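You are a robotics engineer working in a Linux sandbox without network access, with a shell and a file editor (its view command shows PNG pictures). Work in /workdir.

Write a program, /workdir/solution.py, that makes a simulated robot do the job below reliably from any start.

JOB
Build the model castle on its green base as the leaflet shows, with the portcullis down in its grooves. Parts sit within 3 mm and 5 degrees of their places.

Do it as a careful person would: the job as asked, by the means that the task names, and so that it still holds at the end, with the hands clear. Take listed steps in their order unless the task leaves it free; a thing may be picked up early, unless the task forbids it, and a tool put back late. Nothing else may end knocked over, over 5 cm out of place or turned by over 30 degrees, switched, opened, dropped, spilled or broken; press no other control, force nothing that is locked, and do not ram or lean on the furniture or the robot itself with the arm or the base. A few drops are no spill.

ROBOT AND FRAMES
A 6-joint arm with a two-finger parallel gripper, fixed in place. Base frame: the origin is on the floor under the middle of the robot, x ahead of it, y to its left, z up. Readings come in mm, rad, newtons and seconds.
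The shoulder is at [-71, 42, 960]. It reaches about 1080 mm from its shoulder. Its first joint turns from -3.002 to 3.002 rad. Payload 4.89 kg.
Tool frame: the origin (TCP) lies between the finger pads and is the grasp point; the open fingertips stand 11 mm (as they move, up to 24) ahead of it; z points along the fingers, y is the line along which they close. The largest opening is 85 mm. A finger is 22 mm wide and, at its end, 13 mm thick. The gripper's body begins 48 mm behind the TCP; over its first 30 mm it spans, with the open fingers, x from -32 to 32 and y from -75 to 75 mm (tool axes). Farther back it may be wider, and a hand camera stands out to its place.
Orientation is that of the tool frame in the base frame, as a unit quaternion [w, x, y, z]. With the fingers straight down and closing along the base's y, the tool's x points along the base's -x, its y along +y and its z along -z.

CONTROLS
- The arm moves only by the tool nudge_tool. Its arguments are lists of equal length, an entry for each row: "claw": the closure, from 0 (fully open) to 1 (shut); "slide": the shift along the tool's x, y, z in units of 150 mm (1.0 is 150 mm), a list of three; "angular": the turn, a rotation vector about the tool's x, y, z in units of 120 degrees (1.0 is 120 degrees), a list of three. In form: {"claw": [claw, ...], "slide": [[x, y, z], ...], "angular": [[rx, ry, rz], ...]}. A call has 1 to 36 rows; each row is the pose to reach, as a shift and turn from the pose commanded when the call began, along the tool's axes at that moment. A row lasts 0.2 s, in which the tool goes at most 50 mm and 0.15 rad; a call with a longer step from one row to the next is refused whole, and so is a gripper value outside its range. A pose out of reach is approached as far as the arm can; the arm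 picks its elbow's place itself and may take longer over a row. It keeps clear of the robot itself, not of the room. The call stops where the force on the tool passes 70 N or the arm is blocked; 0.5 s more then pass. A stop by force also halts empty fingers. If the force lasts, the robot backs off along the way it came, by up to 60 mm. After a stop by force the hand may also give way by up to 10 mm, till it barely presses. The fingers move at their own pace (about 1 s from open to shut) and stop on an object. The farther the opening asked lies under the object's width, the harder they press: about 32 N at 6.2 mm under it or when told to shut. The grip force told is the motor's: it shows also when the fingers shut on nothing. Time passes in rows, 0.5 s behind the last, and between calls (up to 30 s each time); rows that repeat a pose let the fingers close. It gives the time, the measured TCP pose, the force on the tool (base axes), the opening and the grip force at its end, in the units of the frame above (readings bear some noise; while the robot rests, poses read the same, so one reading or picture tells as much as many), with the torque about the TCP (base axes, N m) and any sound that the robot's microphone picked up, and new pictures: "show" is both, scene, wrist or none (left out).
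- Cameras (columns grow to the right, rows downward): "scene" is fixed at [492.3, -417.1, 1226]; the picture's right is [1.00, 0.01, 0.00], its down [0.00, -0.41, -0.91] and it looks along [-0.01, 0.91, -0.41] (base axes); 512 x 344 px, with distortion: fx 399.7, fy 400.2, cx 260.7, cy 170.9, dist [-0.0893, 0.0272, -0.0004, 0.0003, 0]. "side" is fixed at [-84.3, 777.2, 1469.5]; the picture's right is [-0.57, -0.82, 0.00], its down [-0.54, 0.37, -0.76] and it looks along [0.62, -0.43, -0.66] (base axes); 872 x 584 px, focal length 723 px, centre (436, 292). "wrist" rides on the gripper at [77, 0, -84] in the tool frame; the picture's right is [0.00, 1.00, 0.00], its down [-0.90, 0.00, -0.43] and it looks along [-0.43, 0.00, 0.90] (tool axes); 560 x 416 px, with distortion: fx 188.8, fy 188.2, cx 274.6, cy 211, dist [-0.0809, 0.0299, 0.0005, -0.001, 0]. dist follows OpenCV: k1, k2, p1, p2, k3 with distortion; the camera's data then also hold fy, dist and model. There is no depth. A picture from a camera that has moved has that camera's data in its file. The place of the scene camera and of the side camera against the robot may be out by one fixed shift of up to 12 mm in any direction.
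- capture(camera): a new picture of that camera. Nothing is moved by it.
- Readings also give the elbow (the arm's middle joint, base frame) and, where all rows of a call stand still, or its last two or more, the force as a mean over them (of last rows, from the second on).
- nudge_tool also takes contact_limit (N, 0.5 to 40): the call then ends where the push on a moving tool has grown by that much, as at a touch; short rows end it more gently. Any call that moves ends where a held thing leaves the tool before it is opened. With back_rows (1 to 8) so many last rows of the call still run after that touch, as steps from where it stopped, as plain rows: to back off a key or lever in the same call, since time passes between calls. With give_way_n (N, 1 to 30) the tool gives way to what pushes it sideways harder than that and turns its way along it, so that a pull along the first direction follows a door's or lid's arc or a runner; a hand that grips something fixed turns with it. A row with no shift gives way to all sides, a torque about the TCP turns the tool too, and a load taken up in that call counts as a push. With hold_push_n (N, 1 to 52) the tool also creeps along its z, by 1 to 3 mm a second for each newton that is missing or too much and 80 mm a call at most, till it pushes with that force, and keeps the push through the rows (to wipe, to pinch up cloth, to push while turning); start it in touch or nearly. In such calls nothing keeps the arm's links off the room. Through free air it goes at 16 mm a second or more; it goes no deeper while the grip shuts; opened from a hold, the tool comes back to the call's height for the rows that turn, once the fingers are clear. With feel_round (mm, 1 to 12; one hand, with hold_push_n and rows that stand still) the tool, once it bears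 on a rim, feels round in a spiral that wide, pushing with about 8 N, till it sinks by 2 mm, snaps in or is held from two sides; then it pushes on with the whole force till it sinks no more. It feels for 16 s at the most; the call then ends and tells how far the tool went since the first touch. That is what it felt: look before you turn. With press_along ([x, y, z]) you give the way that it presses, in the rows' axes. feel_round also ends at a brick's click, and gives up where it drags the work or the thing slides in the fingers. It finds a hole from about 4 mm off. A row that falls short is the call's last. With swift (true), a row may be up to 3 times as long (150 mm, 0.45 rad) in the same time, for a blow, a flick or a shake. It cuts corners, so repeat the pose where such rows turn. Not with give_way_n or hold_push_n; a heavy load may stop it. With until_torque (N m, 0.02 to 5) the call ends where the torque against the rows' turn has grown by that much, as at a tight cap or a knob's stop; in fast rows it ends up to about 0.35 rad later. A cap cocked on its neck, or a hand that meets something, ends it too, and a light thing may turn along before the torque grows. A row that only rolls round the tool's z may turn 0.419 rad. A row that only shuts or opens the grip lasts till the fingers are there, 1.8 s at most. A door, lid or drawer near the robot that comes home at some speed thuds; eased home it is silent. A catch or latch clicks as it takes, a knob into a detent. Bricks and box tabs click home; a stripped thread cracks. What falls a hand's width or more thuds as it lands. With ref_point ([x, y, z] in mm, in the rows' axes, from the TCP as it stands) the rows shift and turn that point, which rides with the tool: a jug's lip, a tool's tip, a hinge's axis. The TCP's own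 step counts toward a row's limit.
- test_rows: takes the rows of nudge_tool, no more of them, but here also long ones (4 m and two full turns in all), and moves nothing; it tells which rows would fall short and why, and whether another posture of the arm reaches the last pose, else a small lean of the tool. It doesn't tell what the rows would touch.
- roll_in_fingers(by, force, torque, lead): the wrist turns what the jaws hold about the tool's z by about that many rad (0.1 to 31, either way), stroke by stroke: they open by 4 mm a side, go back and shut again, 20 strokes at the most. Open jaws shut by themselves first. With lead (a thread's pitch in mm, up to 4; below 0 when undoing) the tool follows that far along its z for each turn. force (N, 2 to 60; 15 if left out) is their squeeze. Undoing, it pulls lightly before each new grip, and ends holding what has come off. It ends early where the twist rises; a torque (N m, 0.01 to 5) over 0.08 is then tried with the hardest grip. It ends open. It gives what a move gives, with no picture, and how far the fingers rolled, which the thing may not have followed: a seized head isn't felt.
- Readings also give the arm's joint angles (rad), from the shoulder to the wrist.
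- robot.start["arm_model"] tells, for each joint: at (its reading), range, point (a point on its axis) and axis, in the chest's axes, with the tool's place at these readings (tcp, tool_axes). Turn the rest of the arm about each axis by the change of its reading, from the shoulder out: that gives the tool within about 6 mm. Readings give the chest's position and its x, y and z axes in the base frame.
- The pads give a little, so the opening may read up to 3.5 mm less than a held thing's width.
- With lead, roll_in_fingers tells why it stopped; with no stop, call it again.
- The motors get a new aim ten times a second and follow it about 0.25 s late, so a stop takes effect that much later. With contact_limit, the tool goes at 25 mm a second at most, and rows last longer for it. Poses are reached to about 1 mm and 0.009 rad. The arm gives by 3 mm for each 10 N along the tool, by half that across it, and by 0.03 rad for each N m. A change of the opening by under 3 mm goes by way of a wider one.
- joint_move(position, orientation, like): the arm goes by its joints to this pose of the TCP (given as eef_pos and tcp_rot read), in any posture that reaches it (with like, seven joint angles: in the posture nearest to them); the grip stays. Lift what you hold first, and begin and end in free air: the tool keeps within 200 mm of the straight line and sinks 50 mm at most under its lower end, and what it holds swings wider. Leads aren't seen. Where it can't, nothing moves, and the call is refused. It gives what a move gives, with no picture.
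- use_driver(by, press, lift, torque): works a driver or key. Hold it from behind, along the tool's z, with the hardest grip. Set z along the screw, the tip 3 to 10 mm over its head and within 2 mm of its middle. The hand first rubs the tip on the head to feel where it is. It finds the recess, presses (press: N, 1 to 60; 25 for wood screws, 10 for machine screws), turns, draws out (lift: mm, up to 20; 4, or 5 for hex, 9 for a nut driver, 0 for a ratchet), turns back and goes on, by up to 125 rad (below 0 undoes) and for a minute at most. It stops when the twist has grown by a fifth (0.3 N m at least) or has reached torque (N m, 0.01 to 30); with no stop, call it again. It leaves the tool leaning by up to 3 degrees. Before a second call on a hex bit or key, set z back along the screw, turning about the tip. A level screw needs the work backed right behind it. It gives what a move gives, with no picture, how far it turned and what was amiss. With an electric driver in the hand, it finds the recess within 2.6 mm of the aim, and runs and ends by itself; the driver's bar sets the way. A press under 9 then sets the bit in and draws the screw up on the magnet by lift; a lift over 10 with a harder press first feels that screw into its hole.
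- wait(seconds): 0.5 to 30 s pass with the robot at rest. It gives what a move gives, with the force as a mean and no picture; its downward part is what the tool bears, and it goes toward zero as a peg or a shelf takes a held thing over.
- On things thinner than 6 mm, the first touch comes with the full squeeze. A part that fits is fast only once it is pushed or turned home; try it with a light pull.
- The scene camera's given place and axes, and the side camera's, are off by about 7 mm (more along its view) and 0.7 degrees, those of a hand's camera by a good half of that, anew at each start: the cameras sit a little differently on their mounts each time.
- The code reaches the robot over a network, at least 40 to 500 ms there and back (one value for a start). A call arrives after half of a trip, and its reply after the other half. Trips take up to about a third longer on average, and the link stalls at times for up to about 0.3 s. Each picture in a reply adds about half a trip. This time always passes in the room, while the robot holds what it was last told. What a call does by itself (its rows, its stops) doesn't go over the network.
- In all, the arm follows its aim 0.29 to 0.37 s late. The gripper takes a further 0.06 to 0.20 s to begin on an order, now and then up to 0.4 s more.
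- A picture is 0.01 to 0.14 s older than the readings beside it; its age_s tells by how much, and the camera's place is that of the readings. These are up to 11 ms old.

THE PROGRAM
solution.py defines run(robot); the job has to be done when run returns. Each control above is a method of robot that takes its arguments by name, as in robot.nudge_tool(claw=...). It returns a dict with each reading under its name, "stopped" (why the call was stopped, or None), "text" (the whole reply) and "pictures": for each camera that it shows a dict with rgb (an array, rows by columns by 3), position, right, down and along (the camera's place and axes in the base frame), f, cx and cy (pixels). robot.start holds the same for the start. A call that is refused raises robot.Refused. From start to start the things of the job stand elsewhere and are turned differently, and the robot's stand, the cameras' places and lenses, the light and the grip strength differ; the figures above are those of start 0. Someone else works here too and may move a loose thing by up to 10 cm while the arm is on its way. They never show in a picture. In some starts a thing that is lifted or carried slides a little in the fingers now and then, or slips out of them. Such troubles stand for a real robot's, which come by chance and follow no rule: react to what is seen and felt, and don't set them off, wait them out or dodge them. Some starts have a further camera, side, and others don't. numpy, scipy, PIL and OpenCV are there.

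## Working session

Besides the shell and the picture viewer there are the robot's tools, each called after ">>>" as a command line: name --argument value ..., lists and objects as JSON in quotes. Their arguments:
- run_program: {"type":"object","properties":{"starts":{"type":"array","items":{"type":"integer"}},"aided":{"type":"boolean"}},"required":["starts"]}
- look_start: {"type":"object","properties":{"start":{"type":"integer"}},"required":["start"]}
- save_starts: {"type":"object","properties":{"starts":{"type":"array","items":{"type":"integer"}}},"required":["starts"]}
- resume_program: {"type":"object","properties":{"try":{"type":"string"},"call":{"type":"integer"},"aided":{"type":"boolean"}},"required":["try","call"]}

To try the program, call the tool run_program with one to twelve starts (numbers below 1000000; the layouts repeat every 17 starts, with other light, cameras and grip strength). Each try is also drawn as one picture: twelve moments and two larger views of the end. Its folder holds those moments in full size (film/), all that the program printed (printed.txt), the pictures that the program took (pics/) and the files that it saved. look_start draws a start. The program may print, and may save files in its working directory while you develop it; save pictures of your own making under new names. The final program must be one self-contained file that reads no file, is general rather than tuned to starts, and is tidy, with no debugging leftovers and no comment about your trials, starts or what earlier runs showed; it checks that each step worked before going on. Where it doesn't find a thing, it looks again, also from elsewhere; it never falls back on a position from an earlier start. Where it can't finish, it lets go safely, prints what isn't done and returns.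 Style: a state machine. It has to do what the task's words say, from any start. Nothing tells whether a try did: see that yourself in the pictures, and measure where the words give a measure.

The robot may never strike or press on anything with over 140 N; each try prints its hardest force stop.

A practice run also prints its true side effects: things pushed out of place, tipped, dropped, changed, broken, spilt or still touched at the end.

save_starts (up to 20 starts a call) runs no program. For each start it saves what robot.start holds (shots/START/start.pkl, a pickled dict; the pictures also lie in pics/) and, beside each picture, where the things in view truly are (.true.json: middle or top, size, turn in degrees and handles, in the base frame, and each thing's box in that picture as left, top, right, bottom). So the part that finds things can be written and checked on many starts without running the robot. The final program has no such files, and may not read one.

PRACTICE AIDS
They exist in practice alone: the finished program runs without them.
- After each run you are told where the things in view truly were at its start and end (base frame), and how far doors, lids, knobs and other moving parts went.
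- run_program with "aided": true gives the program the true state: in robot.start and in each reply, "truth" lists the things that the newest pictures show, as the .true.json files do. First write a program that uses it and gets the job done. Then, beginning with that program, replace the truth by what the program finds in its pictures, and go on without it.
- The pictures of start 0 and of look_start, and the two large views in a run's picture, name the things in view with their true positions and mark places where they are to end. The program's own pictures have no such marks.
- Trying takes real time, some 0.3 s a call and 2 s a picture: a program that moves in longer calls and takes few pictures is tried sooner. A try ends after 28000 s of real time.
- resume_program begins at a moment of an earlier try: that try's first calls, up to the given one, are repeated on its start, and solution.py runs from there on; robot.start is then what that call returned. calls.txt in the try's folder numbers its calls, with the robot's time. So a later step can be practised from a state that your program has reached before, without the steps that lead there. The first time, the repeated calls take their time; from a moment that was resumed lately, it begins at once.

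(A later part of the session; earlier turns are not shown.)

```bash
cd /workdir/dev; cat src/00_head.py src/10_shapes.py src/20_kit.py
```

```text
"""Builds the model castle on its green base, step by step as the leaflet shows.

The hand camera is calibrated on the base, every part is found by fitting its 3D model to the
edges in several pictures, and a state machine then fetches, seats and checks the parts in turn.
Lengths are in mm, angles in rad, forces in N; poses are 4 x 4 matrices in the robot's base frame.
"""
import math
from collections import Counter
from dataclasses import dataclass, field
from enum import Enum
from functools import lru_cache
from itertools import product
from operator import attrgetter

import cv2
import numpy as np
from scipy.fft import fft2, ifft2, next_fast_len
from scipy.spatial.transform import Rotation

UP, LEVEL = np.array([0.0, 0.0, 1.0]), np.array([1.0, 1.0, 0.0])
DEG = math.pi / 180


# ---------------------------------------------------------------- geometry

def unit(v):
    return v / np.maximum(np.linalg.norm(v, axis=-1, keepdims=True), 1e-9)


def wrap(angle, period=2 * math.pi):
    return (angle + period / 2) % period - period / 2


def rotation(vector):
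    return Rotation.from_rotvec(vector).as_matrix()


def rotation_vector(matrix):
    return Rotation.from_matrix(matrix).as_rotvec()


def pose(position=(0, 0, 0), axes=np.eye(3)):
    result = np.eye(4)
    result[:3, :3], result[:3, 3] = axes, position
    return result


def upright(x, y, z, yaw=0.0):
    return pose((x, y, z), rotation(UP * yaw))


def inverse(p):
    return pose(-p[:3, :3].T @ p[:3, 3], p[:3, :3].T)


def apply(p, points):
    return np.asarray(points, float) @ p[:3, :3].T + p[:3, 3]


def shifted(p, shift):
    return pose(p[:3, 3] + shift, p[:3, :3])


def turned(p, vector, about):
    """The pose p after a turn by a rotation vector about a point."""
    turn = rotation(vector)
    return pose(turn @ (p[:3, 3] - about) + about, turn @ p[:3, :3])


def heading(p):
    return math.atan2(p[1, 0], p[0, 0])


def tilt(p):
    """The angle between the z axis of p and the upward vertical."""
    return math.acos(np.clip(p[2, 2], -1, 1))


def gap(p, q):
    """The level distance between two poses."""
    return float(np.linalg.norm(p[:2, 3] - q[:2, 3]))


# ---------------------------------------------------------------- solid models

class Solid:
    """A convex prism or frustum, given by its lower and upper outline (counter-clockwise)."""

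    def __init__(self, lower, upper, side, cap, is_round=False):
        self.lower, self.upper, self.side, self.cap, self.is_round = lower, upper, side, cap, is_round
        normals = unit(np.cross(np.roll(lower, -1, 0) - lower, upper - lower))
        offsets = np.r_[(normals * lower).sum(1), upper[0, 2], -lower[0, 2]]
        self.planes = np.c_[np.vstack([normals, UP, -UP]), -offsets]
        self.corners = np.vstack([lower, upper])
        self.is_detail = np.ptp(self.corners, axis=0).max() < 16


def box(length, width, z0, z1, x=0.0, y=0.0, yaw=0.0, taper=0.0, side="stone", cap="pale"):
    def outline(z, inset):
        signs = np.array([[-1, -1, 0], [1, -1, 0], [1, 1, 0], [-1, 1, 0]])
        return apply(upright(x, y, z, yaw), signs * [length / 2 - inset, width / 2 - inset, 0])
    return Solid(outline(z0, 0), outline(z1, taper), side, cap)


def drum(r0, r1, z0, z1, x=0.0, y=0.0, side="stone", cap="pale"):
    count = 24 if r0 > 9 else 12
    angles = np.arange(count) * 2 * math.pi / count
    ring = np.c_[np.cos(angles), np.sin(angles), np.zeros(count)] * (1 + 3.3 / count ** 2)
    return Solid(ring * r0 + [x, y, z0], ring * r1 + [x, y, z1], side, cap, is_round=True)


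def plane_table(solids):
    """The solids' planes, grouped into arrays (solids, planes, 4) by their number."""
    counts = sorted({len(s.planes) for s in solids})
    return [np.array([s.planes for s in solids if len(s.planes) == n], np.float32) for n in counts]


def clearance(table, points):
    """How far each point lies outside the solids (negative inside; a lower bound near corners)."""
    points = np.c_[points, np.ones(len(points))].astype(np.float32).T
    return np.min([(group @ points).max(1).min(0) for group in table], axis=0)


def hidden(table, points, eye):
    """Whether the solids block the line of sight from each point to the eye."""
    start = np.c_[points, np.ones(len(points))].astype(np.float32).T
    blocked = np.zeros(len(points), bool)
    for group in table:
        near = group @ start + 0.12
        far = (group @ np.r_[eye, 1].astype(np.float32))[..., None] + 0.12
        cut = near / np.where(np.abs(near - far) < 1e-6, 1e-6, near - far)
        enter = np.where(near > 0, np.where(far > 0, 2, cut), 0).max(1)
        leave = np.where(far > 0, cut, 1).min(1)
        blocked |= (enter < leave).any(0)
    return blocked


def along_line(a, b, spacing):
    """Evenly spaced points between a and b, their direction, and the length each stands for."""
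    length = np.linalg.norm(b - a)
    count = max(1, round(length / spacing))
    points = a + np.outer((np.arange(count) + 0.5) / count, b - a)
    return points, np.tile(unit(b - a), (count, 1)), np.full(count, length / count)


class Shape:
    """A rigid thing made of solids; its origin is the middle of its foot.

    turn is the smallest turn about z that leaves it as it was (0 for a round thing), and lines
    are painted edges.
    """

    def __init__(self, name, solids, turn=math.pi, lines=(), spacing=2.0):
        self.name, self.solids, self.turn, self.spacing = name, solids, turn, spacing
        self.table = plane_table(solids)
        self.hull = plane_table([s for s in solids if not s.is_detail] or solids)
        self.corners = np.vstack([s.corners for s in solids])
        self.height = self.corners[:, 2].max()
        self.radius = np.linalg.norm(self.corners[:, :2], axis=1).max()
        self.middle = UP * self.height / 2
        self.reach = np.linalg.norm(self.corners - self.middle, axis=1).max()
        self.creases = self._creases(lines)
        self.skin, self.skin_normal, self.skin_material = self._skin()

    def _creases(self, lines):
        """Points, directions and weights along the edges where the surface really bends."""
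        pieces = []
        for s in self.solids:
            ends = [(ring[i - 1], ring[i]) for ring in (s.lower, s.upper) for i in range(len(ring))]
            ends += [] if s.is_round else list(zip(s.lower, s.upper))
            for a, b in ends:
                points, ways, lengths = along_line(a, b, self.spacing)
                pieces.append((points, ways, lengths * (0.5 if s.is_detail else 1.0)))
        points, ways, weights = map(np.concatenate, zip(*pieces))
        first = unit(np.cross(ways, [0.31, 0.57, 0.76]))
        second = np.cross(ways, first)
        inside = np.mean([clearance(self.table, points + 0.35 * (first * math.cos(a) + second * math.sin(a))) < 0
                          for a in np.arange(16) * math.pi / 8], axis=0)
        bends = (np.abs(inside - 0.5) > 0.1) & (inside < 0.9)
        pieces = [(points[bends], ways[bends], weights[bends])]
        pieces += [along_line(np.array(a, float), np.array(b, float), self.spacing) for a, b in lines]
        return tuple(map(np.concatenate, zip(*pieces)))

    def _skin(self):
        """Points spread over the outer surface, with their normals and materials."""
        pieces, step = [], 2 * self.spacing
        for s in self.solids:
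            for i in range(len(s.lower)):
                for low, high in zip(*(self._across(ring[i - 1], ring[i], s.lower, i) for ring in (s.lower, s.upper))):
                    pieces.append((along_line(low, high, step)[0], s.planes[(i - 1) % len(s.lower), :3], s.side))
            for ring, normal, material in ((s.upper, UP, s.cap), (s.lower, -UP, s.side)):
                low, high = ring.min(0), ring.max(0)
                grid = np.array([(x, y, low[2]) for x in along_line(low, high * [1, 0, 0] + low * [0, 1, 1], step)[0][:, 0]
                                 for y in along_line(low, high * [0, 1, 0] + low * [1, 0, 1], step)[0][:, 1]])
                pieces.append((grid[clearance([s.planes[None]], grid) < 0.01], normal, material))
        points = np.vstack([p for p, _, _ in pieces])
        normals = np.vstack([np.tile(n, (len(p), 1)) for p, n, _ in pieces])
        materials = np.concatenate([np.full(len(p), m, "U8") for p, _, m in pieces])
        outer = clearance(self.table, points + 0.2 * normals) > 0
        return points[outer], normals[outer], materials[outer]

    def _across(self, a, b, lower, i):
        count = max(1, round(np.linalg.norm(lower[i] - lower[i - 1]) / (2 * self.spacing)))
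        return a + np.outer((np.arange(count) + 0.5) / count, b - a)

    def edges(self, eye):
        """The edges seen from an eye (in the shape's frame), with the outlines of round solids."""
        pieces = [self.creases]
        for s in self.solids:
            if not s.is_round or s.is_detail:
                continue
            low, high = s.lower.mean(0), s.upper.mean(0)
            r0, r1 = (np.linalg.norm(ring[0] - ring.mean(0)) * 0.9943 for ring in (s.lower, s.upper))
            off = eye - low
            cosine = (r0 + (r1 - r0) * off[2] / (high - low)[2]) / max(np.linalg.norm(off[:2]), 1e-6)
            if abs(cosine) < 1:
                for sign in (-1, 1):
                    angle = math.atan2(off[1], off[0]) + sign * math.acos(cosine)
                    out = np.array([math.cos(angle), math.sin(angle), 0])
                    pieces.append(along_line(low + r0 * out, high + r1 * out, self.spacing))
        points, ways, weights = map(np.concatenate, zip(*pieces))
        seen = ~hidden(self.table, points + 0.3 * unit(eye - points), eye)
        return points[seen], ways[seen], weights[seen]


# ---------------------------------------------------------------- the kit

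def merlons(xs, ys, z, yaw=0.0):
    return [box(7, 3, z, z + 6, x, y, yaw) for x in xs for y in ys]


def round_peg(z, x=0.0, y=0.0):
    return drum(7, 6, z, z + 7, x, y, side="pale")


def flat_peg(length, width, z, x=0.0, y=0.0, yaw=0.0):
    return box(length, width, z, z + 7, x, y, yaw, taper=0.8, side="pale")


def wall(name, length, count):
    return Shape(name, [box(length, 14, 0, 36)] + merlons(np.linspace(-1, 1, count) * (length / 2 - 4), (-5.5, 5.5), 36))


PLATE = 18.0  # height of the base's plate
YARD = [(-16, -88), (-16, -59.5), (-85, -59.5), (-85, 59.5), (85, 59.5), (85, -59.5), (16, -59.5), (16, -88)]
BASE = Shape("base", [box(230, 180, 0, PLATE, taper=0.85, side="dark", cap="lawn"), flat_peg(12, 12, PLATE, 0, 4),
                      flat_peg(17, 7, PLATE, 0, 60)]
             + [round_peg(PLATE, x, y) for x in (-85, 85) for y in (-60, 60)]
             + [flat_peg(17, 7, PLATE, x, -60) for x in (-42, 42)]
             + [flat_peg(7, 17, PLATE, x, 0) for x in (-85, 85)],
             turn=2 * math.pi, spacing=2.5,
             lines=[((*a, PLATE), (*b, PLATE)) for a, b in zip(YARD, YARD[1:])])
KEEP = Shape("keep", [box(42, 42, 0, 70, cap="slate"), flat_peg(12, 12, 70)], turn=math.pi / 2)
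TALL_DRUM = Shape("tall drum", [drum(20, 20, 0, 50), round_peg(50)], turn=0)
SHORT_DRUM = Shape("short drum", [drum(20, 20, 0, 22), drum(20.6, 20.6, 22, 26.5, side="red", cap="red"),
                                  drum(19.6, 19.6, 26.5, 28, side="pale"), round_peg(28)], turn=0)
LONG_WALL = wall("long wall", 128, 11)
SHORT_WALL = wall("short wall", 78, 6)
PIER = Shape("gate pier", [box(44, 18, 0, 48, 2, cap="slate"), flat_peg(8, 8, 48, -10)]
             + [box(4, 6, 0, 48, -22, y, side="pale") for y in (-6, 6)] + merlons((8.5, 20.5), (-7.5, 7.5), 48),
             turn=2 * math.pi)
PORTCULLIS = Shape("portcullis", [box(38, 4, 0, 47, side="dark", cap="dark")])
HOLDER_FLOOR = 3.0
HOLDER = Shape("portcullis holder", [box(50, 13, 0, 13, 0, y, side="wood", cap="wood") for y in (-9.5, 9.5)])
PORTCULLIS_IN_HOLDER = Shape("portcullis in its holder",
                             [box(38, 4, HOLDER_FLOOR, HOLDER_FLOOR + 47, side="dark", cap="dark")] + HOLDER.solids)
LINTEL = Shape("lintel", [box(80, 24, 0, 20)] + merlons(np.linspace(-36, 36, 7), (-10.5, 10.5), 20))
BATTLEMENT = Shape("battlement", [drum(22, 22.5, 0, 11, cap="stone"), drum(19.5, 19.5, 11, 11.5, side="brown", cap="brown")]
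                   + [box(3, 8.5, 11, 19, 20.3 * math.cos(a), 20.3 * math.sin(a), a) for a in np.arange(8) * math.pi / 4],
                   turn=math.pi / 4)
CONE = Shape("cone roof", [drum(19.5, 21, 0, 9, side="dark", cap="red"), drum(22, 0.5, 9, 43, side="red", cap="red")], turn=0)
ROOF = Shape("keep roof", [box(48, 48, 0, 13), drum(4, 3, 13, 20, side="pale")]
             + merlons((-20.5, -6.8, 6.8, 20.5), (-22.5, 22.5), 13) + merlons((-22.5, 22.5), (-7, 7), 13, math.pi / 2),
             turn=math.pi / 2)
TURRET = Shape("turret", [drum(10.8, 10.8, 0, 24.5), drum(11.2, 0.5, 24.5, 43, side="blue", cap="blue"),
                          drum(1.2, 1.5, 43, 49, side="gold", cap="gold")], turn=0)
LEAFLET = Shape("leaflet", [Solid(np.array([(-422.0, 0, 0), (0, 0, 0), (0, 145, 0), (-422, 145, 0)]),
                                  np.array([(-422.0, 140, 263), (0, 140, 263), (0, 145, 263), (-422, 145, 263)]), "pale", "pale")],
                spacing=10)

# The turns (rotation vectors, in degrees) by which each part may lie fallen.
SIDE, END, HEAD = (90, 0, 0), (0, 90, 0), (180, 0, 0)
FALLS = {KEEP: [SIDE], TALL_DRUM: [SIDE], SHORT_DRUM: [SIDE, HEAD], LONG_WALL: [SIDE, END, HEAD], SHORT_WALL: [SIDE, END, HEAD],
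         PIER: [SIDE, (-90, 0, 0), END, (0, -90, 0), HEAD], PORTCULLIS: [SIDE], LINTEL: [SIDE, END, HEAD],
         BATTLEMENT: [SIDE, HEAD], CONE: [(122.3, 0, 0)], ROOF: [SIDE, END, HEAD], TURRET: [SIDE]}


def resting(shape, axes):
    """The pose at which the shape, with these axes, touches the table and has its middle over the origin."""
    return pose(-(axes @ shape.middle) * LEVEL - UP * (shape.corners @ axes[2]).min(), axes)


@dataclass(eq=False)
class Slot:
    """A part's place on the base, or on the parts of other slots.

    The part sinks in by depth, and is kept aside from its neighbours by via till it is that low.
    It may be let go once it is no more than slack over its seat.
    """
    shape: Shape
    seat: np.ndarray
    on: tuple = ()
    via: tuple = (0, 0, 0)
    depth: float = 7.0
    slack: float = 2.4
    part: "Thing" = None


def castle_plan():
    """The places of all parts, in the leaflet's order; the gate faces the base's -y."""
    def at(x, y, z, yaw=0):
        return upright(x, y, PLATE + z, yaw * DEG)

    def atop(shape, slot, height):
        return Slot(shape, shifted(slot.seat, UP * height), on=(slot,))
    sides = (-1, 1)
    keep = Slot(KEEP, at(0, 4, 0))
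    rear, front = ([Slot(TALL_DRUM, at(85 * side, y, 0)) for side in sides] for y in (60, -60))
    walls = [Slot(LONG_WALL, at(0, 60, 0), via=(0, 19, 0))]
    walls += [Slot(SHORT_WALL, at(85 * side, 0, 0, 90), via=(19 * side, 0, 0)) for side in sides]
    piers = tuple(Slot(PIER, at(40 * side, -60, 0, 90 - 90 * side), via=(-4 * side, 0, 0)) for side in sides)
    gate = [Slot(PORTCULLIS, at(0, -60, 0), on=piers, depth=48, slack=12), Slot(LINTEL, at(0, -60, 48), on=piers)]
    battlements = [atop(BATTLEMENT, tower, 50) for tower in front]
    short_drums = [atop(SHORT_DRUM, tower, 50) for tower in rear]
    cones = [atop(CONE, short, 28) for short in short_drums]
    roof = atop(ROOF, keep, 70)
    return [keep, *rear, *front, *walls, *piers, *gate, *battlements, *short_drums, *cones, roof, atop(TURRET, roof, 13)]
```

```bash
cd /workdir/dev; cat src/30_view.py src/35_chart.py src/40_arm.py
```

```text
# ---------------------------------------------------------------- pictures

def sample(image, pixels):
    """The image's values at pixels of any array shape (..., 2)."""
    flat = np.asarray(pixels, np.float32).reshape(-1, 2)
    rows = np.vstack([flat, np.zeros((-len(flat) % 256 or 256, 2), np.float32)]).reshape(-1, 256, 2)
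    values = cv2.remap(image, rows, None, cv2.INTER_LINEAR, borderMode=cv2.BORDER_REPLICATE)
    return values.reshape(-1, *image.shape[2:])[:len(flat)].reshape(pixels.shape[:-1] + image.shape[2:])


def blur(image, sigma):
    return cv2.GaussianBlur(image, (0, 0), sigma)


class View:
    """A picture with its camera. Its tones are log brightness, red over green, and green over blue."""

    def __init__(self, picture):
        axes = Rotation.from_matrix(np.array([picture[k] for k in ("right", "down", "along")], float).T).as_matrix()
        self.pose, self.tool = pose(picture["position"], axes), None
        self.focal = np.array([picture["f"], picture.get("fy", picture["f"])])
        self.centre = np.array([picture["cx"], picture["cy"]])
        self.matrix = np.array([[self.focal[0], 0, self.centre[0]], [0, self.focal[1], self.centre[1]], [0, 0, 1]])
        self.distortion = np.array(picture.get("dist", np.zeros(5)), float)
        red, green, blue = np.log(np.asarray(picture["rgb"], np.float32) + 12).transpose(2, 0, 1)
        self.tones = np.dstack([(red + green + blue) / 3, 2.5 * (red - green), 2 * (green - blue)])
        self.size = np.array(red.shape[::-1])
        self.clear = np.ones(red.shape, np.float32)  # 0 where the hand is in the way

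    @property
    def eye(self):
        return self.pose[:3, 3]

    def project(self, points):
        local = (points - self.eye) @ self.pose[:3, :3]
        depth = np.maximum(local[..., 2], 1e-3)
        x, y = np.clip(local[..., 0] / depth, -4, 4), np.clip(local[..., 1] / depth, -4, 4)
        k1, k2, p1, p2, _ = self.distortion
        r2 = x * x + y * y
        scale = 1 + r2 * (k1 + k2 * r2)
        return np.stack([x * scale + 2 * p1 * x * y + p2 * (r2 + 2 * x * x),
                         y * scale + 2 * p2 * x * y + p1 * (r2 + 2 * y * y)], -1) * self.focal + self.centre

    def shows(self, pixels):
        """Whether the pixels are inside the picture and not behind the hand."""
        inside = ((pixels > 3) & (pixels < self.size - 4)).all(-1)
        return inside & (sample(self.clear, pixels) > 0.99)

    def slopes(self, points):
        """The pixels of the points, and how they move for each mm along x, y and z: (n, 2), (n, 2, 3)."""
        pixels = self.project(points)
        return pixels, np.stack([self.project(points + 0.1 * axis) - pixels for axis in np.eye(3)], -1) * 10


# ---------------------------------------------------------------- fitting models to pictures

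@dataclass(eq=False)
class Thing:
    """A shape at a pose."""
    shape: Shape
    pose: np.ndarray

    @property
    def middle(self):
        return apply(self.pose, self.shape.middle)

    @property
    def corners(self):
        return apply(self.pose, self.shape.corners)

    @property
    def skin(self):
        return apply(self.pose, self.shape.skin)


def in_sight(view, points, others):
    """Whether the view shows each point, past the hand and the other things."""
    seen = view.shows(view.project(points))
    if not seen.any():
        return seen
    middle = points[seen].mean(0)
    spread, way = np.linalg.norm(points[seen] - middle, axis=1).max(), unit(view.eye - middle)
    for other in others:
        off = other.middle - middle
        if np.linalg.norm(off - way * max(off @ way, 0)) < spread + other.shape.reach and seen.any():
            back = inverse(other.pose)
            seen[seen] = ~hidden(other.shape.table, apply(back, points[seen]), apply(back, view.eye))
    return seen


OFFSETS = np.arange(-6, 6.01, 0.5)  # pixels across an edge at which its strength is taken


def edge_profiles(thing, view, others):
    """For each visible edge point: its place, its pixel's motion across the edge, its weight and profile."""
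    points, ways, weights = thing.shape.edges(apply(inverse(thing.pose), view.eye))
    points, ways = apply(thing.pose, points), ways @ thing.pose[:3, :3].T
    seen = in_sight(view, points, others)
    points, ways, weights = points[seen], ways[seen], weights[seen]
    pixels, slopes = view.slopes(points)
    tangents = np.einsum("nij,nj->ni", slopes, ways)
    weights = weights * np.linalg.norm(tangents, axis=1)
    tangents = unit(tangents)
    normals = tangents[:, ::-1] * [1, -1]
    steps = np.arange(OFFSETS[0] - 1.5, OFFSETS[-1] + 1.51, 0.5)
    line = pixels[:, None] + normals[:, None] * steps[:, None]
    tones = sum(sample(view.tones, line + tangents[:, None] * k) for k in (-1.5, 0, 1.5)) / 3
    rise = (tones[:, 6:] - tones[:, :-6] + 2 * (tones[:, 5:-1] - tones[:, 1:-5]) + 2 * (tones[:, 4:-2] - tones[:, 2:-4])) / 5
    return points, np.einsum("ni,nij->nj", normals, slopes), weights, (rise ** 2).sum(-1)


NARROW = (1.1, 0.9)  # widths (pixels) within which a fit from a well-known pose looks for edges
ON_TABLE = np.array([20, 20, 0, 0, 0, 0.3])  # freedom (mm, rad) along and about x, y, z of a standing thing


def fit(thing, views, others=(), freedom=ON_TABLE, frame=np.eye(3), widths=(2.5, 1.5, 0.9), riders=()):
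    """Moves the thing till its edges lie on those in the views; returns how well they then agree (0 to 1).

    freedom gives the expected size of the shift along, and the turn about, the axes of frame.
    riders are things that move with it.
    """
    total, agreement, group = np.zeros(6), 0.0, [thing, *riders]
    for width in widths:
        parts = [edge_profiles(one, view, [o for o in [*group, *others] if o is not one]) for view in views for one in group]
        if sum(part[2].sum() for part in parts) < 25:
            return 0.0
        points, slopes, weights, strength = map(np.concatenate, zip(*parts))
        middle = thing.middle
        jacobian = np.c_[slopes @ frame, np.cross(points - middle, slopes) @ frame] * freedom
        evidence = (strength / (strength.mean(1, keepdims=True) + 0.04 ** 2)) ** 1.5
        step = np.zeros(6)
        for _ in range(14):
            miss = OFFSETS - (jacobian @ step)[:, None]
            share = evidence * np.exp(-0.5 * (miss / width) ** 2)
            share /= share.sum(1, keepdims=True) + 2.5 * width
            trust = share.sum(1) * weights / 4
            pull = (share * miss).sum(1) * weights / 4
            step += 1.6 * np.linalg.solve((jacobian.T * trust) @ jacobian + np.eye(6), jacobian.T @ pull - total - step)
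        total += step
        for one in group:
            one.pose = shifted(turned(one.pose, frame @ (step * freedom)[3:], middle), frame @ (step * freedom)[:3])
        agreement = float(trust.sum() * 4 / weights.sum())
    return agreement


def best_fit(thing, starts, views, others=(), **options):
    """Fits the thing from each starting pose and keeps the best; a narrow fit from the first wins a near tie."""
    trials = [Thing(thing.shape, start) for start in [starts[0], *starts]]
    others = [o for o in others if o is not thing]
    scores = [fit(trials[0], views, others, **{**options, "widths": NARROW})] + [fit(trial, views, others, **options) for trial in trials[1:]]
    best = int(np.argmax(scores)) if max(scores) > scores[0] + 0.015 else 0
    thing.pose = trials[best].pose
    return scores[best]


# ---------------------------------------------------------------- charts of the table

class Chart:
    """A level grid over the table, laid out along the axes of a frame; pictures are mapped onto it."""

    def __init__(self, frame, low, high, step):
        self.step = step
        self.origin = frame @ upright(*low, 0)
        self.size = tuple(int((b - a) / step) + 1 for a, b in zip(low, high))

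    def places(self, cells, height=0.0):
        cells = np.asarray(cells, float)
        return apply(self.origin, np.concatenate([cells * self.step, cells[..., :1] * 0 + np.expand_dims(height, -1)], -1))

    def cells(self, points):
        return apply(inverse(self.origin), points)[..., :2] / self.step

    def all_cells(self):
        return np.dstack(np.meshgrid(np.arange(self.size[0]), np.arange(self.size[1])))

    def flatten(self, view, image, height):
        """An image of the view mapped onto the level at this height, and where the view shows that level."""
        plane = inverse(view.pose) @ self.origin @ upright(0, 0, height)
        homography = plane[:3, [0, 1, 3]] * [self.step, self.step, 1]
        pixels = cv2.initUndistortRectifyMap(view.matrix, view.distortion, np.linalg.inv(homography), np.eye(3),
                                             self.size, cv2.CV_32FC2)[0]
        shown = cv2.remap(view.clear, pixels, None, cv2.INTER_NEAREST)
        shown *= np.add.outer(np.arange(self.size[1]) * homography[2, 1], np.arange(self.size[0]) * homography[2, 0]) \
            > 20 - homography[2, 2]
        return cv2.remap(image, pixels, None, cv2.INTER_LINEAR, borderMode=cv2.BORDER_REPLICATE), shown


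def relief(chart, things):
    """The height of the things over each cell of the chart."""
    heights = np.zeros(chart.size[::-1], np.float32)
    for thing in things:
        cells = chart.cells(thing.corners)
        (left, top), (right, bottom) = (np.clip(c, 0, chart.size).astype(int) for c in (cells.min(0), cells.max(0) + 2))
        x, y = np.meshgrid(np.arange(left, right) * chart.step, np.arange(top, bottom) * chart.step)
        for solid in thing.shape.solids if x.size else ():
            a, b, c, d = (solid.planes @ inverse(thing.pose) @ chart.origin).T[..., None, None]
            c = np.where(np.abs(c) < 1e-4, 1e-4, c)
            z = -(a * x + b * y + d) / c
            upper, lower = np.where(c > 0, z, 1e6).min(0), np.where(c < 0, z, -1e6).max(0)
            heights[top:bottom, left:right] = np.maximum(heights[top:bottom, left:right], np.where(upper >= lower, upper, 0))
    return heights


def distance_to(mask, chart):
    """How far each cell of the chart is from the mask."""
    return np.minimum(cv2.distanceTransform(np.uint8(~mask), cv2.DIST_L2, 5), 500) * chart.step


def edge_plane(chart, views, height):
    """The edges on which the views agree at one height: a vector at twice the angle of each edge's normal."""
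    total = np.zeros((*chart.size[::-1], 3), np.float32)
    for view in views:
        tones, shown = chart.flatten(view, view.tones, height)
        left, top, width, depth = cv2.boundingRect(shown.astype(np.uint8))
        if min(width, depth) < 8:
            continue
        crop = np.s_[top:top + depth, left:left + width]
        dx, dy = (cv2.Sobel(tones[crop], -1, *order, scale=1 / 8) for order in ((1, 0), (0, 1)))
        xx, yy, xy = (cv2.transform(a * b, np.ones((1, 3))) for a, b in ((dx, dx), (dy, dy), (dx, dy)))
        energy = xx + yy
        column, row = chart.cells(view.eye)
        aside = np.add.outer((np.arange(top, top + depth, dtype=np.float32) - np.float32(row)) ** 2,
                             (np.arange(left, left + width, dtype=np.float32) - np.float32(column)) ** 2)
        above = float(max(view.eye[2] - chart.origin[2, 3] - height, 30) / chart.step)
        weight = shown[crop] / (1 + (aside / above ** 2) ** 2)
        scale = weight / (0.6 * energy + 0.6 * cv2.blur(energy, (7, 7)) + 0.022 ** 2)
        total[crop] += cv2.merge([(xx - yy) * scale, 2 * xy * scale, weight])
    return total[..., :2] / (total[..., 2:] + 0.5)


def filled_plane(chart, views, height):
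    """How surely the level at this height is taken up: few of the views see bare table through it."""
    maps = [chart.flatten(view, view.free, height) for view in views]
    bare = sum(free * shown for free, shown in maps) / (sum(shown for _, shown in maps) + 0.5)
    return np.clip(1.25 - 2.5 * bare, 0, 1)


def paper_plane(chart, views, height):
    """How many of the views see something colourless, such as paper, through the level at this height."""
    tints = [blur(view.tones[..., 1:], 1.0) - np.float32([0.02, 0.05]) for view in views]
    maps = [chart.flatten(view, np.clip(2.5 - 12.5 * np.hypot(tint[..., 0], 0.7 * tint[..., 1]), 0, 1), height)
            for view, tint in zip(views, tints)]
    return sum(white * shown for white, shown in maps) / (sum(shown for _, shown in maps) + 0.5)


def carved_plane(chart, views, height):
    """Where the level at this height may be taken up: hardly any view sees bare table through it."""
    return sum(np.multiply(*chart.flatten(view, view.free, height)) for view in views) < 1.3


# ---------------------------------------------------------------- the arm

FIRST_AXIS = np.array([60.0, 0.0, 960.0])  # where the arm's first two axes meet
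UPPER_ARM, FOREARM, WRIST_ASIDE, WRIST_LINK, WRIST_TO_TCP = 425.0, 392.0, 133.3, 100.0, 242.0
MAX_STRETCH, MAX_ROLL, MAX_LEAN = 807.0, 2.92, 56 * DEG
LINK_SKIN = 56 * np.array([(r * math.cos(a), r * math.sin(a), -math.sqrt(1 - r * r))
                           for r, count in ((0, 1), (0.7, 8), (1, 12)) for a in np.arange(count) * 2 * math.pi / count])
FULL_OPENING = 85.0


def downward(position, yaw, lean=(0, 0, 0)):
    """The tool's pose with its fingers down and its x axis along yaw, leaned by a rotation vector."""
    c, s = math.cos(yaw), math.sin(yaw)
    return pose(position, rotation(lean) @ np.array([[c, s, 0], [s, -c, 0], [0, 0, -1]]))


def yaw_and_lean(tool):
    axis = np.cross(-UP, tool[:3, 2])
    lean = unit(axis) * math.atan2(np.linalg.norm(axis), -tool[2, 2])
    ahead = rotation(-lean) @ tool[:3, 0]
    return math.atan2(ahead[1], ahead[0]), lean


class Posture:
    """How the arm stands for a pose of the tool: its stretch, and the angles of its first and last joints."""

    def __init__(self, tool):
        self.wrist = tool[:3, 3] - WRIST_TO_TCP * tool[:3, 2] - FIRST_AXIS
        self.swing = math.atan2(self.wrist[1], self.wrist[0]) - math.asin(min(1.0, WRIST_ASIDE / math.hypot(*self.wrist[:2])))
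        self.aside = np.array([-math.sin(self.swing), math.cos(self.swing), 0])
        link = unit(np.cross(tool[:3, 2], self.aside))
        self.bend = self.wrist - WRIST_LINK * link
        self.stretch = float(np.linalg.norm(self.bend - WRIST_ASIDE * self.aside))
        self.roll = math.atan2(link @ tool[:3, 1], -link @ tool[:3, 0])
        self.is_possible = 250 < self.stretch < MAX_STRETCH and abs(self.roll) < MAX_ROLL

    def underside(self):
        """Points over the lower half of the wrist and the forearm."""
        end = self.bend - WRIST_ASIDE * self.aside
        along = min(UPPER_ARM, (UPPER_ARM ** 2 - FOREARM ** 2 + self.stretch ** 2) / (2 * self.stretch))
        elbow = unit(end) * along + np.cross(unit(end), self.aside) * math.sqrt(UPPER_ARM ** 2 - along ** 2)
        middles = [np.linspace(a, b, count, endpoint=False)
                   for a, b, count in ((self.wrist, self.bend, 2), (self.bend, end, 3), (end, elbow, 7))]
        return (FIRST_AXIS + np.vstack(middles)[:, None] + LINK_SKIN).reshape(-1, 3)


def reachable(tool):
    return Posture(tool).is_possible


def within_reach(tool):
    """The pose, drawn in toward the robot till the arm reaches it."""
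    while Posture(tool).stretch > MAX_STRETCH - 7 and gap(tool, pose(FIRST_AXIS)) > 400:
        tool = shifted(tool, -4 * unit((tool[:3, 3] - FIRST_AXIS) * LEVEL))
    return tool


def between(start, end, stride=45.0):
    """Poses from start to end, a row apart; the hand turns the way that its last joint allows."""
    (yaw, lean), (end_yaw, end_lean) = yaw_and_lean(start), yaw_and_lean(end)
    first, last = Posture(start), Posture(end)
    turn = (last.swing - last.roll) - (first.swing - first.roll)
    turn += wrap(end_yaw - yaw - turn)
    shift = end[:3, 3] - start[:3, 3]
    count = max(1, math.ceil(np.linalg.norm(shift) / stride), math.ceil(math.hypot(turn, *(end_lean - lean)) / 0.135))
    return [downward(start[:3, 3] + shift * t, yaw + turn * t, lean + (end_lean - lean) * t)
            for t in np.arange(1, count + 1) / count]


def angle_between(p, q):
    return float(np.linalg.norm(rotation_vector(p[:3, :3].T @ q[:3, :3])))


def corner(before, here, after):
    """How far a pose lies off the line between its neighbours."""
    return float(np.linalg.norm(np.cross(here[:3, 3] - before[:3, 3], unit(after[:3, 3] - before[:3, 3]))))


def claw_for(opening):
    return float(np.clip(1 - opening / FULL_OPENING, 0, 1))


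class Arm:
    """The arm and its gripper. Moves are reckoned from the measured pose, so errors don't add up."""

    def __init__(self, robot):
        self.robot, self.claw = robot, 0.0
        self.note(robot.start)

    def note(self, reply):
        w, x, y, z = reply["tcp_rot"]
        self.pose = pose(reply["eef_pos"], Rotation.from_quat([x, y, z, w]).as_matrix())
        self.force, self.opening, self.squeeze = np.array(reply["ft_force"]), reply["grip_width"], reply["grasp_force"]
        self.stopped, self.reply = reply["stopped"], reply

    def send(self, poses, **options):
        """One call that takes the tool through these poses; turns finer than the readings are left out."""
        steps = [inverse(self.pose) @ p for p in poses]
        turns = np.array([rotation_vector(step[:3, :3]) for step in steps])
        turns *= np.abs(turns).max() > 0.22 * DEG
        self.note(self.robot.nudge_tool(claw=[self.claw] * len(steps), slide=[(s[:3, 3] / 150).tolist() for s in steps],
                                        angular=(turns / (120 * DEG)).tolist(), **{"show": "none", **options}))

    def move(self, *goals, stride=45.0, rest=0, **options):
        """Goes through the goals in straight lines, and returns whether nothing stopped it."""
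        fine, poses = [self.pose], [self.pose]
        for goal in goals:
            fine += between(fine[-1], goal, stride)
        for here, ahead in zip(fine[1:], fine[2:] + [None]):
            if ahead is None or len(between(poses[-1], ahead, stride)) > 1 or corner(poses[-1], here, ahead) > 2:
                poses.append(here)
        poses = poses[1:] + poses[-1:] * rest
        while poses:
            count = next((i for i, p in enumerate(poses) if i == 34 or angle_between(self.pose, p) > 2.8), len(poses))
            if count < len(poses) and len(poses) - count <= rest:
                count -= 2
            self.send(poses[:count], **{**options, **({"show": "none"} if count < len(poses) else {})})
            poses = poses[count:]
            if self.stopped:
                return False
        return True

    def miss(self, goal, point=(0, 0, 0)):
        """How far a point that rides with the tool still has to go."""
        return apply(goal, point) - apply(self.pose, point)

    def settle(self, goal, within=0.6, point=(0, 0, 0), tries=6, **options):
        """Creeps up on the goal, and returns whether nothing stopped it."""
        for _ in range(tries):
            miss, askew = self.miss(goal, point), angle_between(goal, self.pose) > 0.5 * DEG
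            if np.linalg.norm(miss * [1, 1, 0.5]) < within and not askew:
                break
            if not self.move(shifted(goal, -0.1 * miss) if askew else shifted(self.pose, 0.9 * miss), **options):
                return False
        return True

    def set_opening(self, width):
        self.claw = claw_for(width)
        self.send([self.pose] * 2)
```

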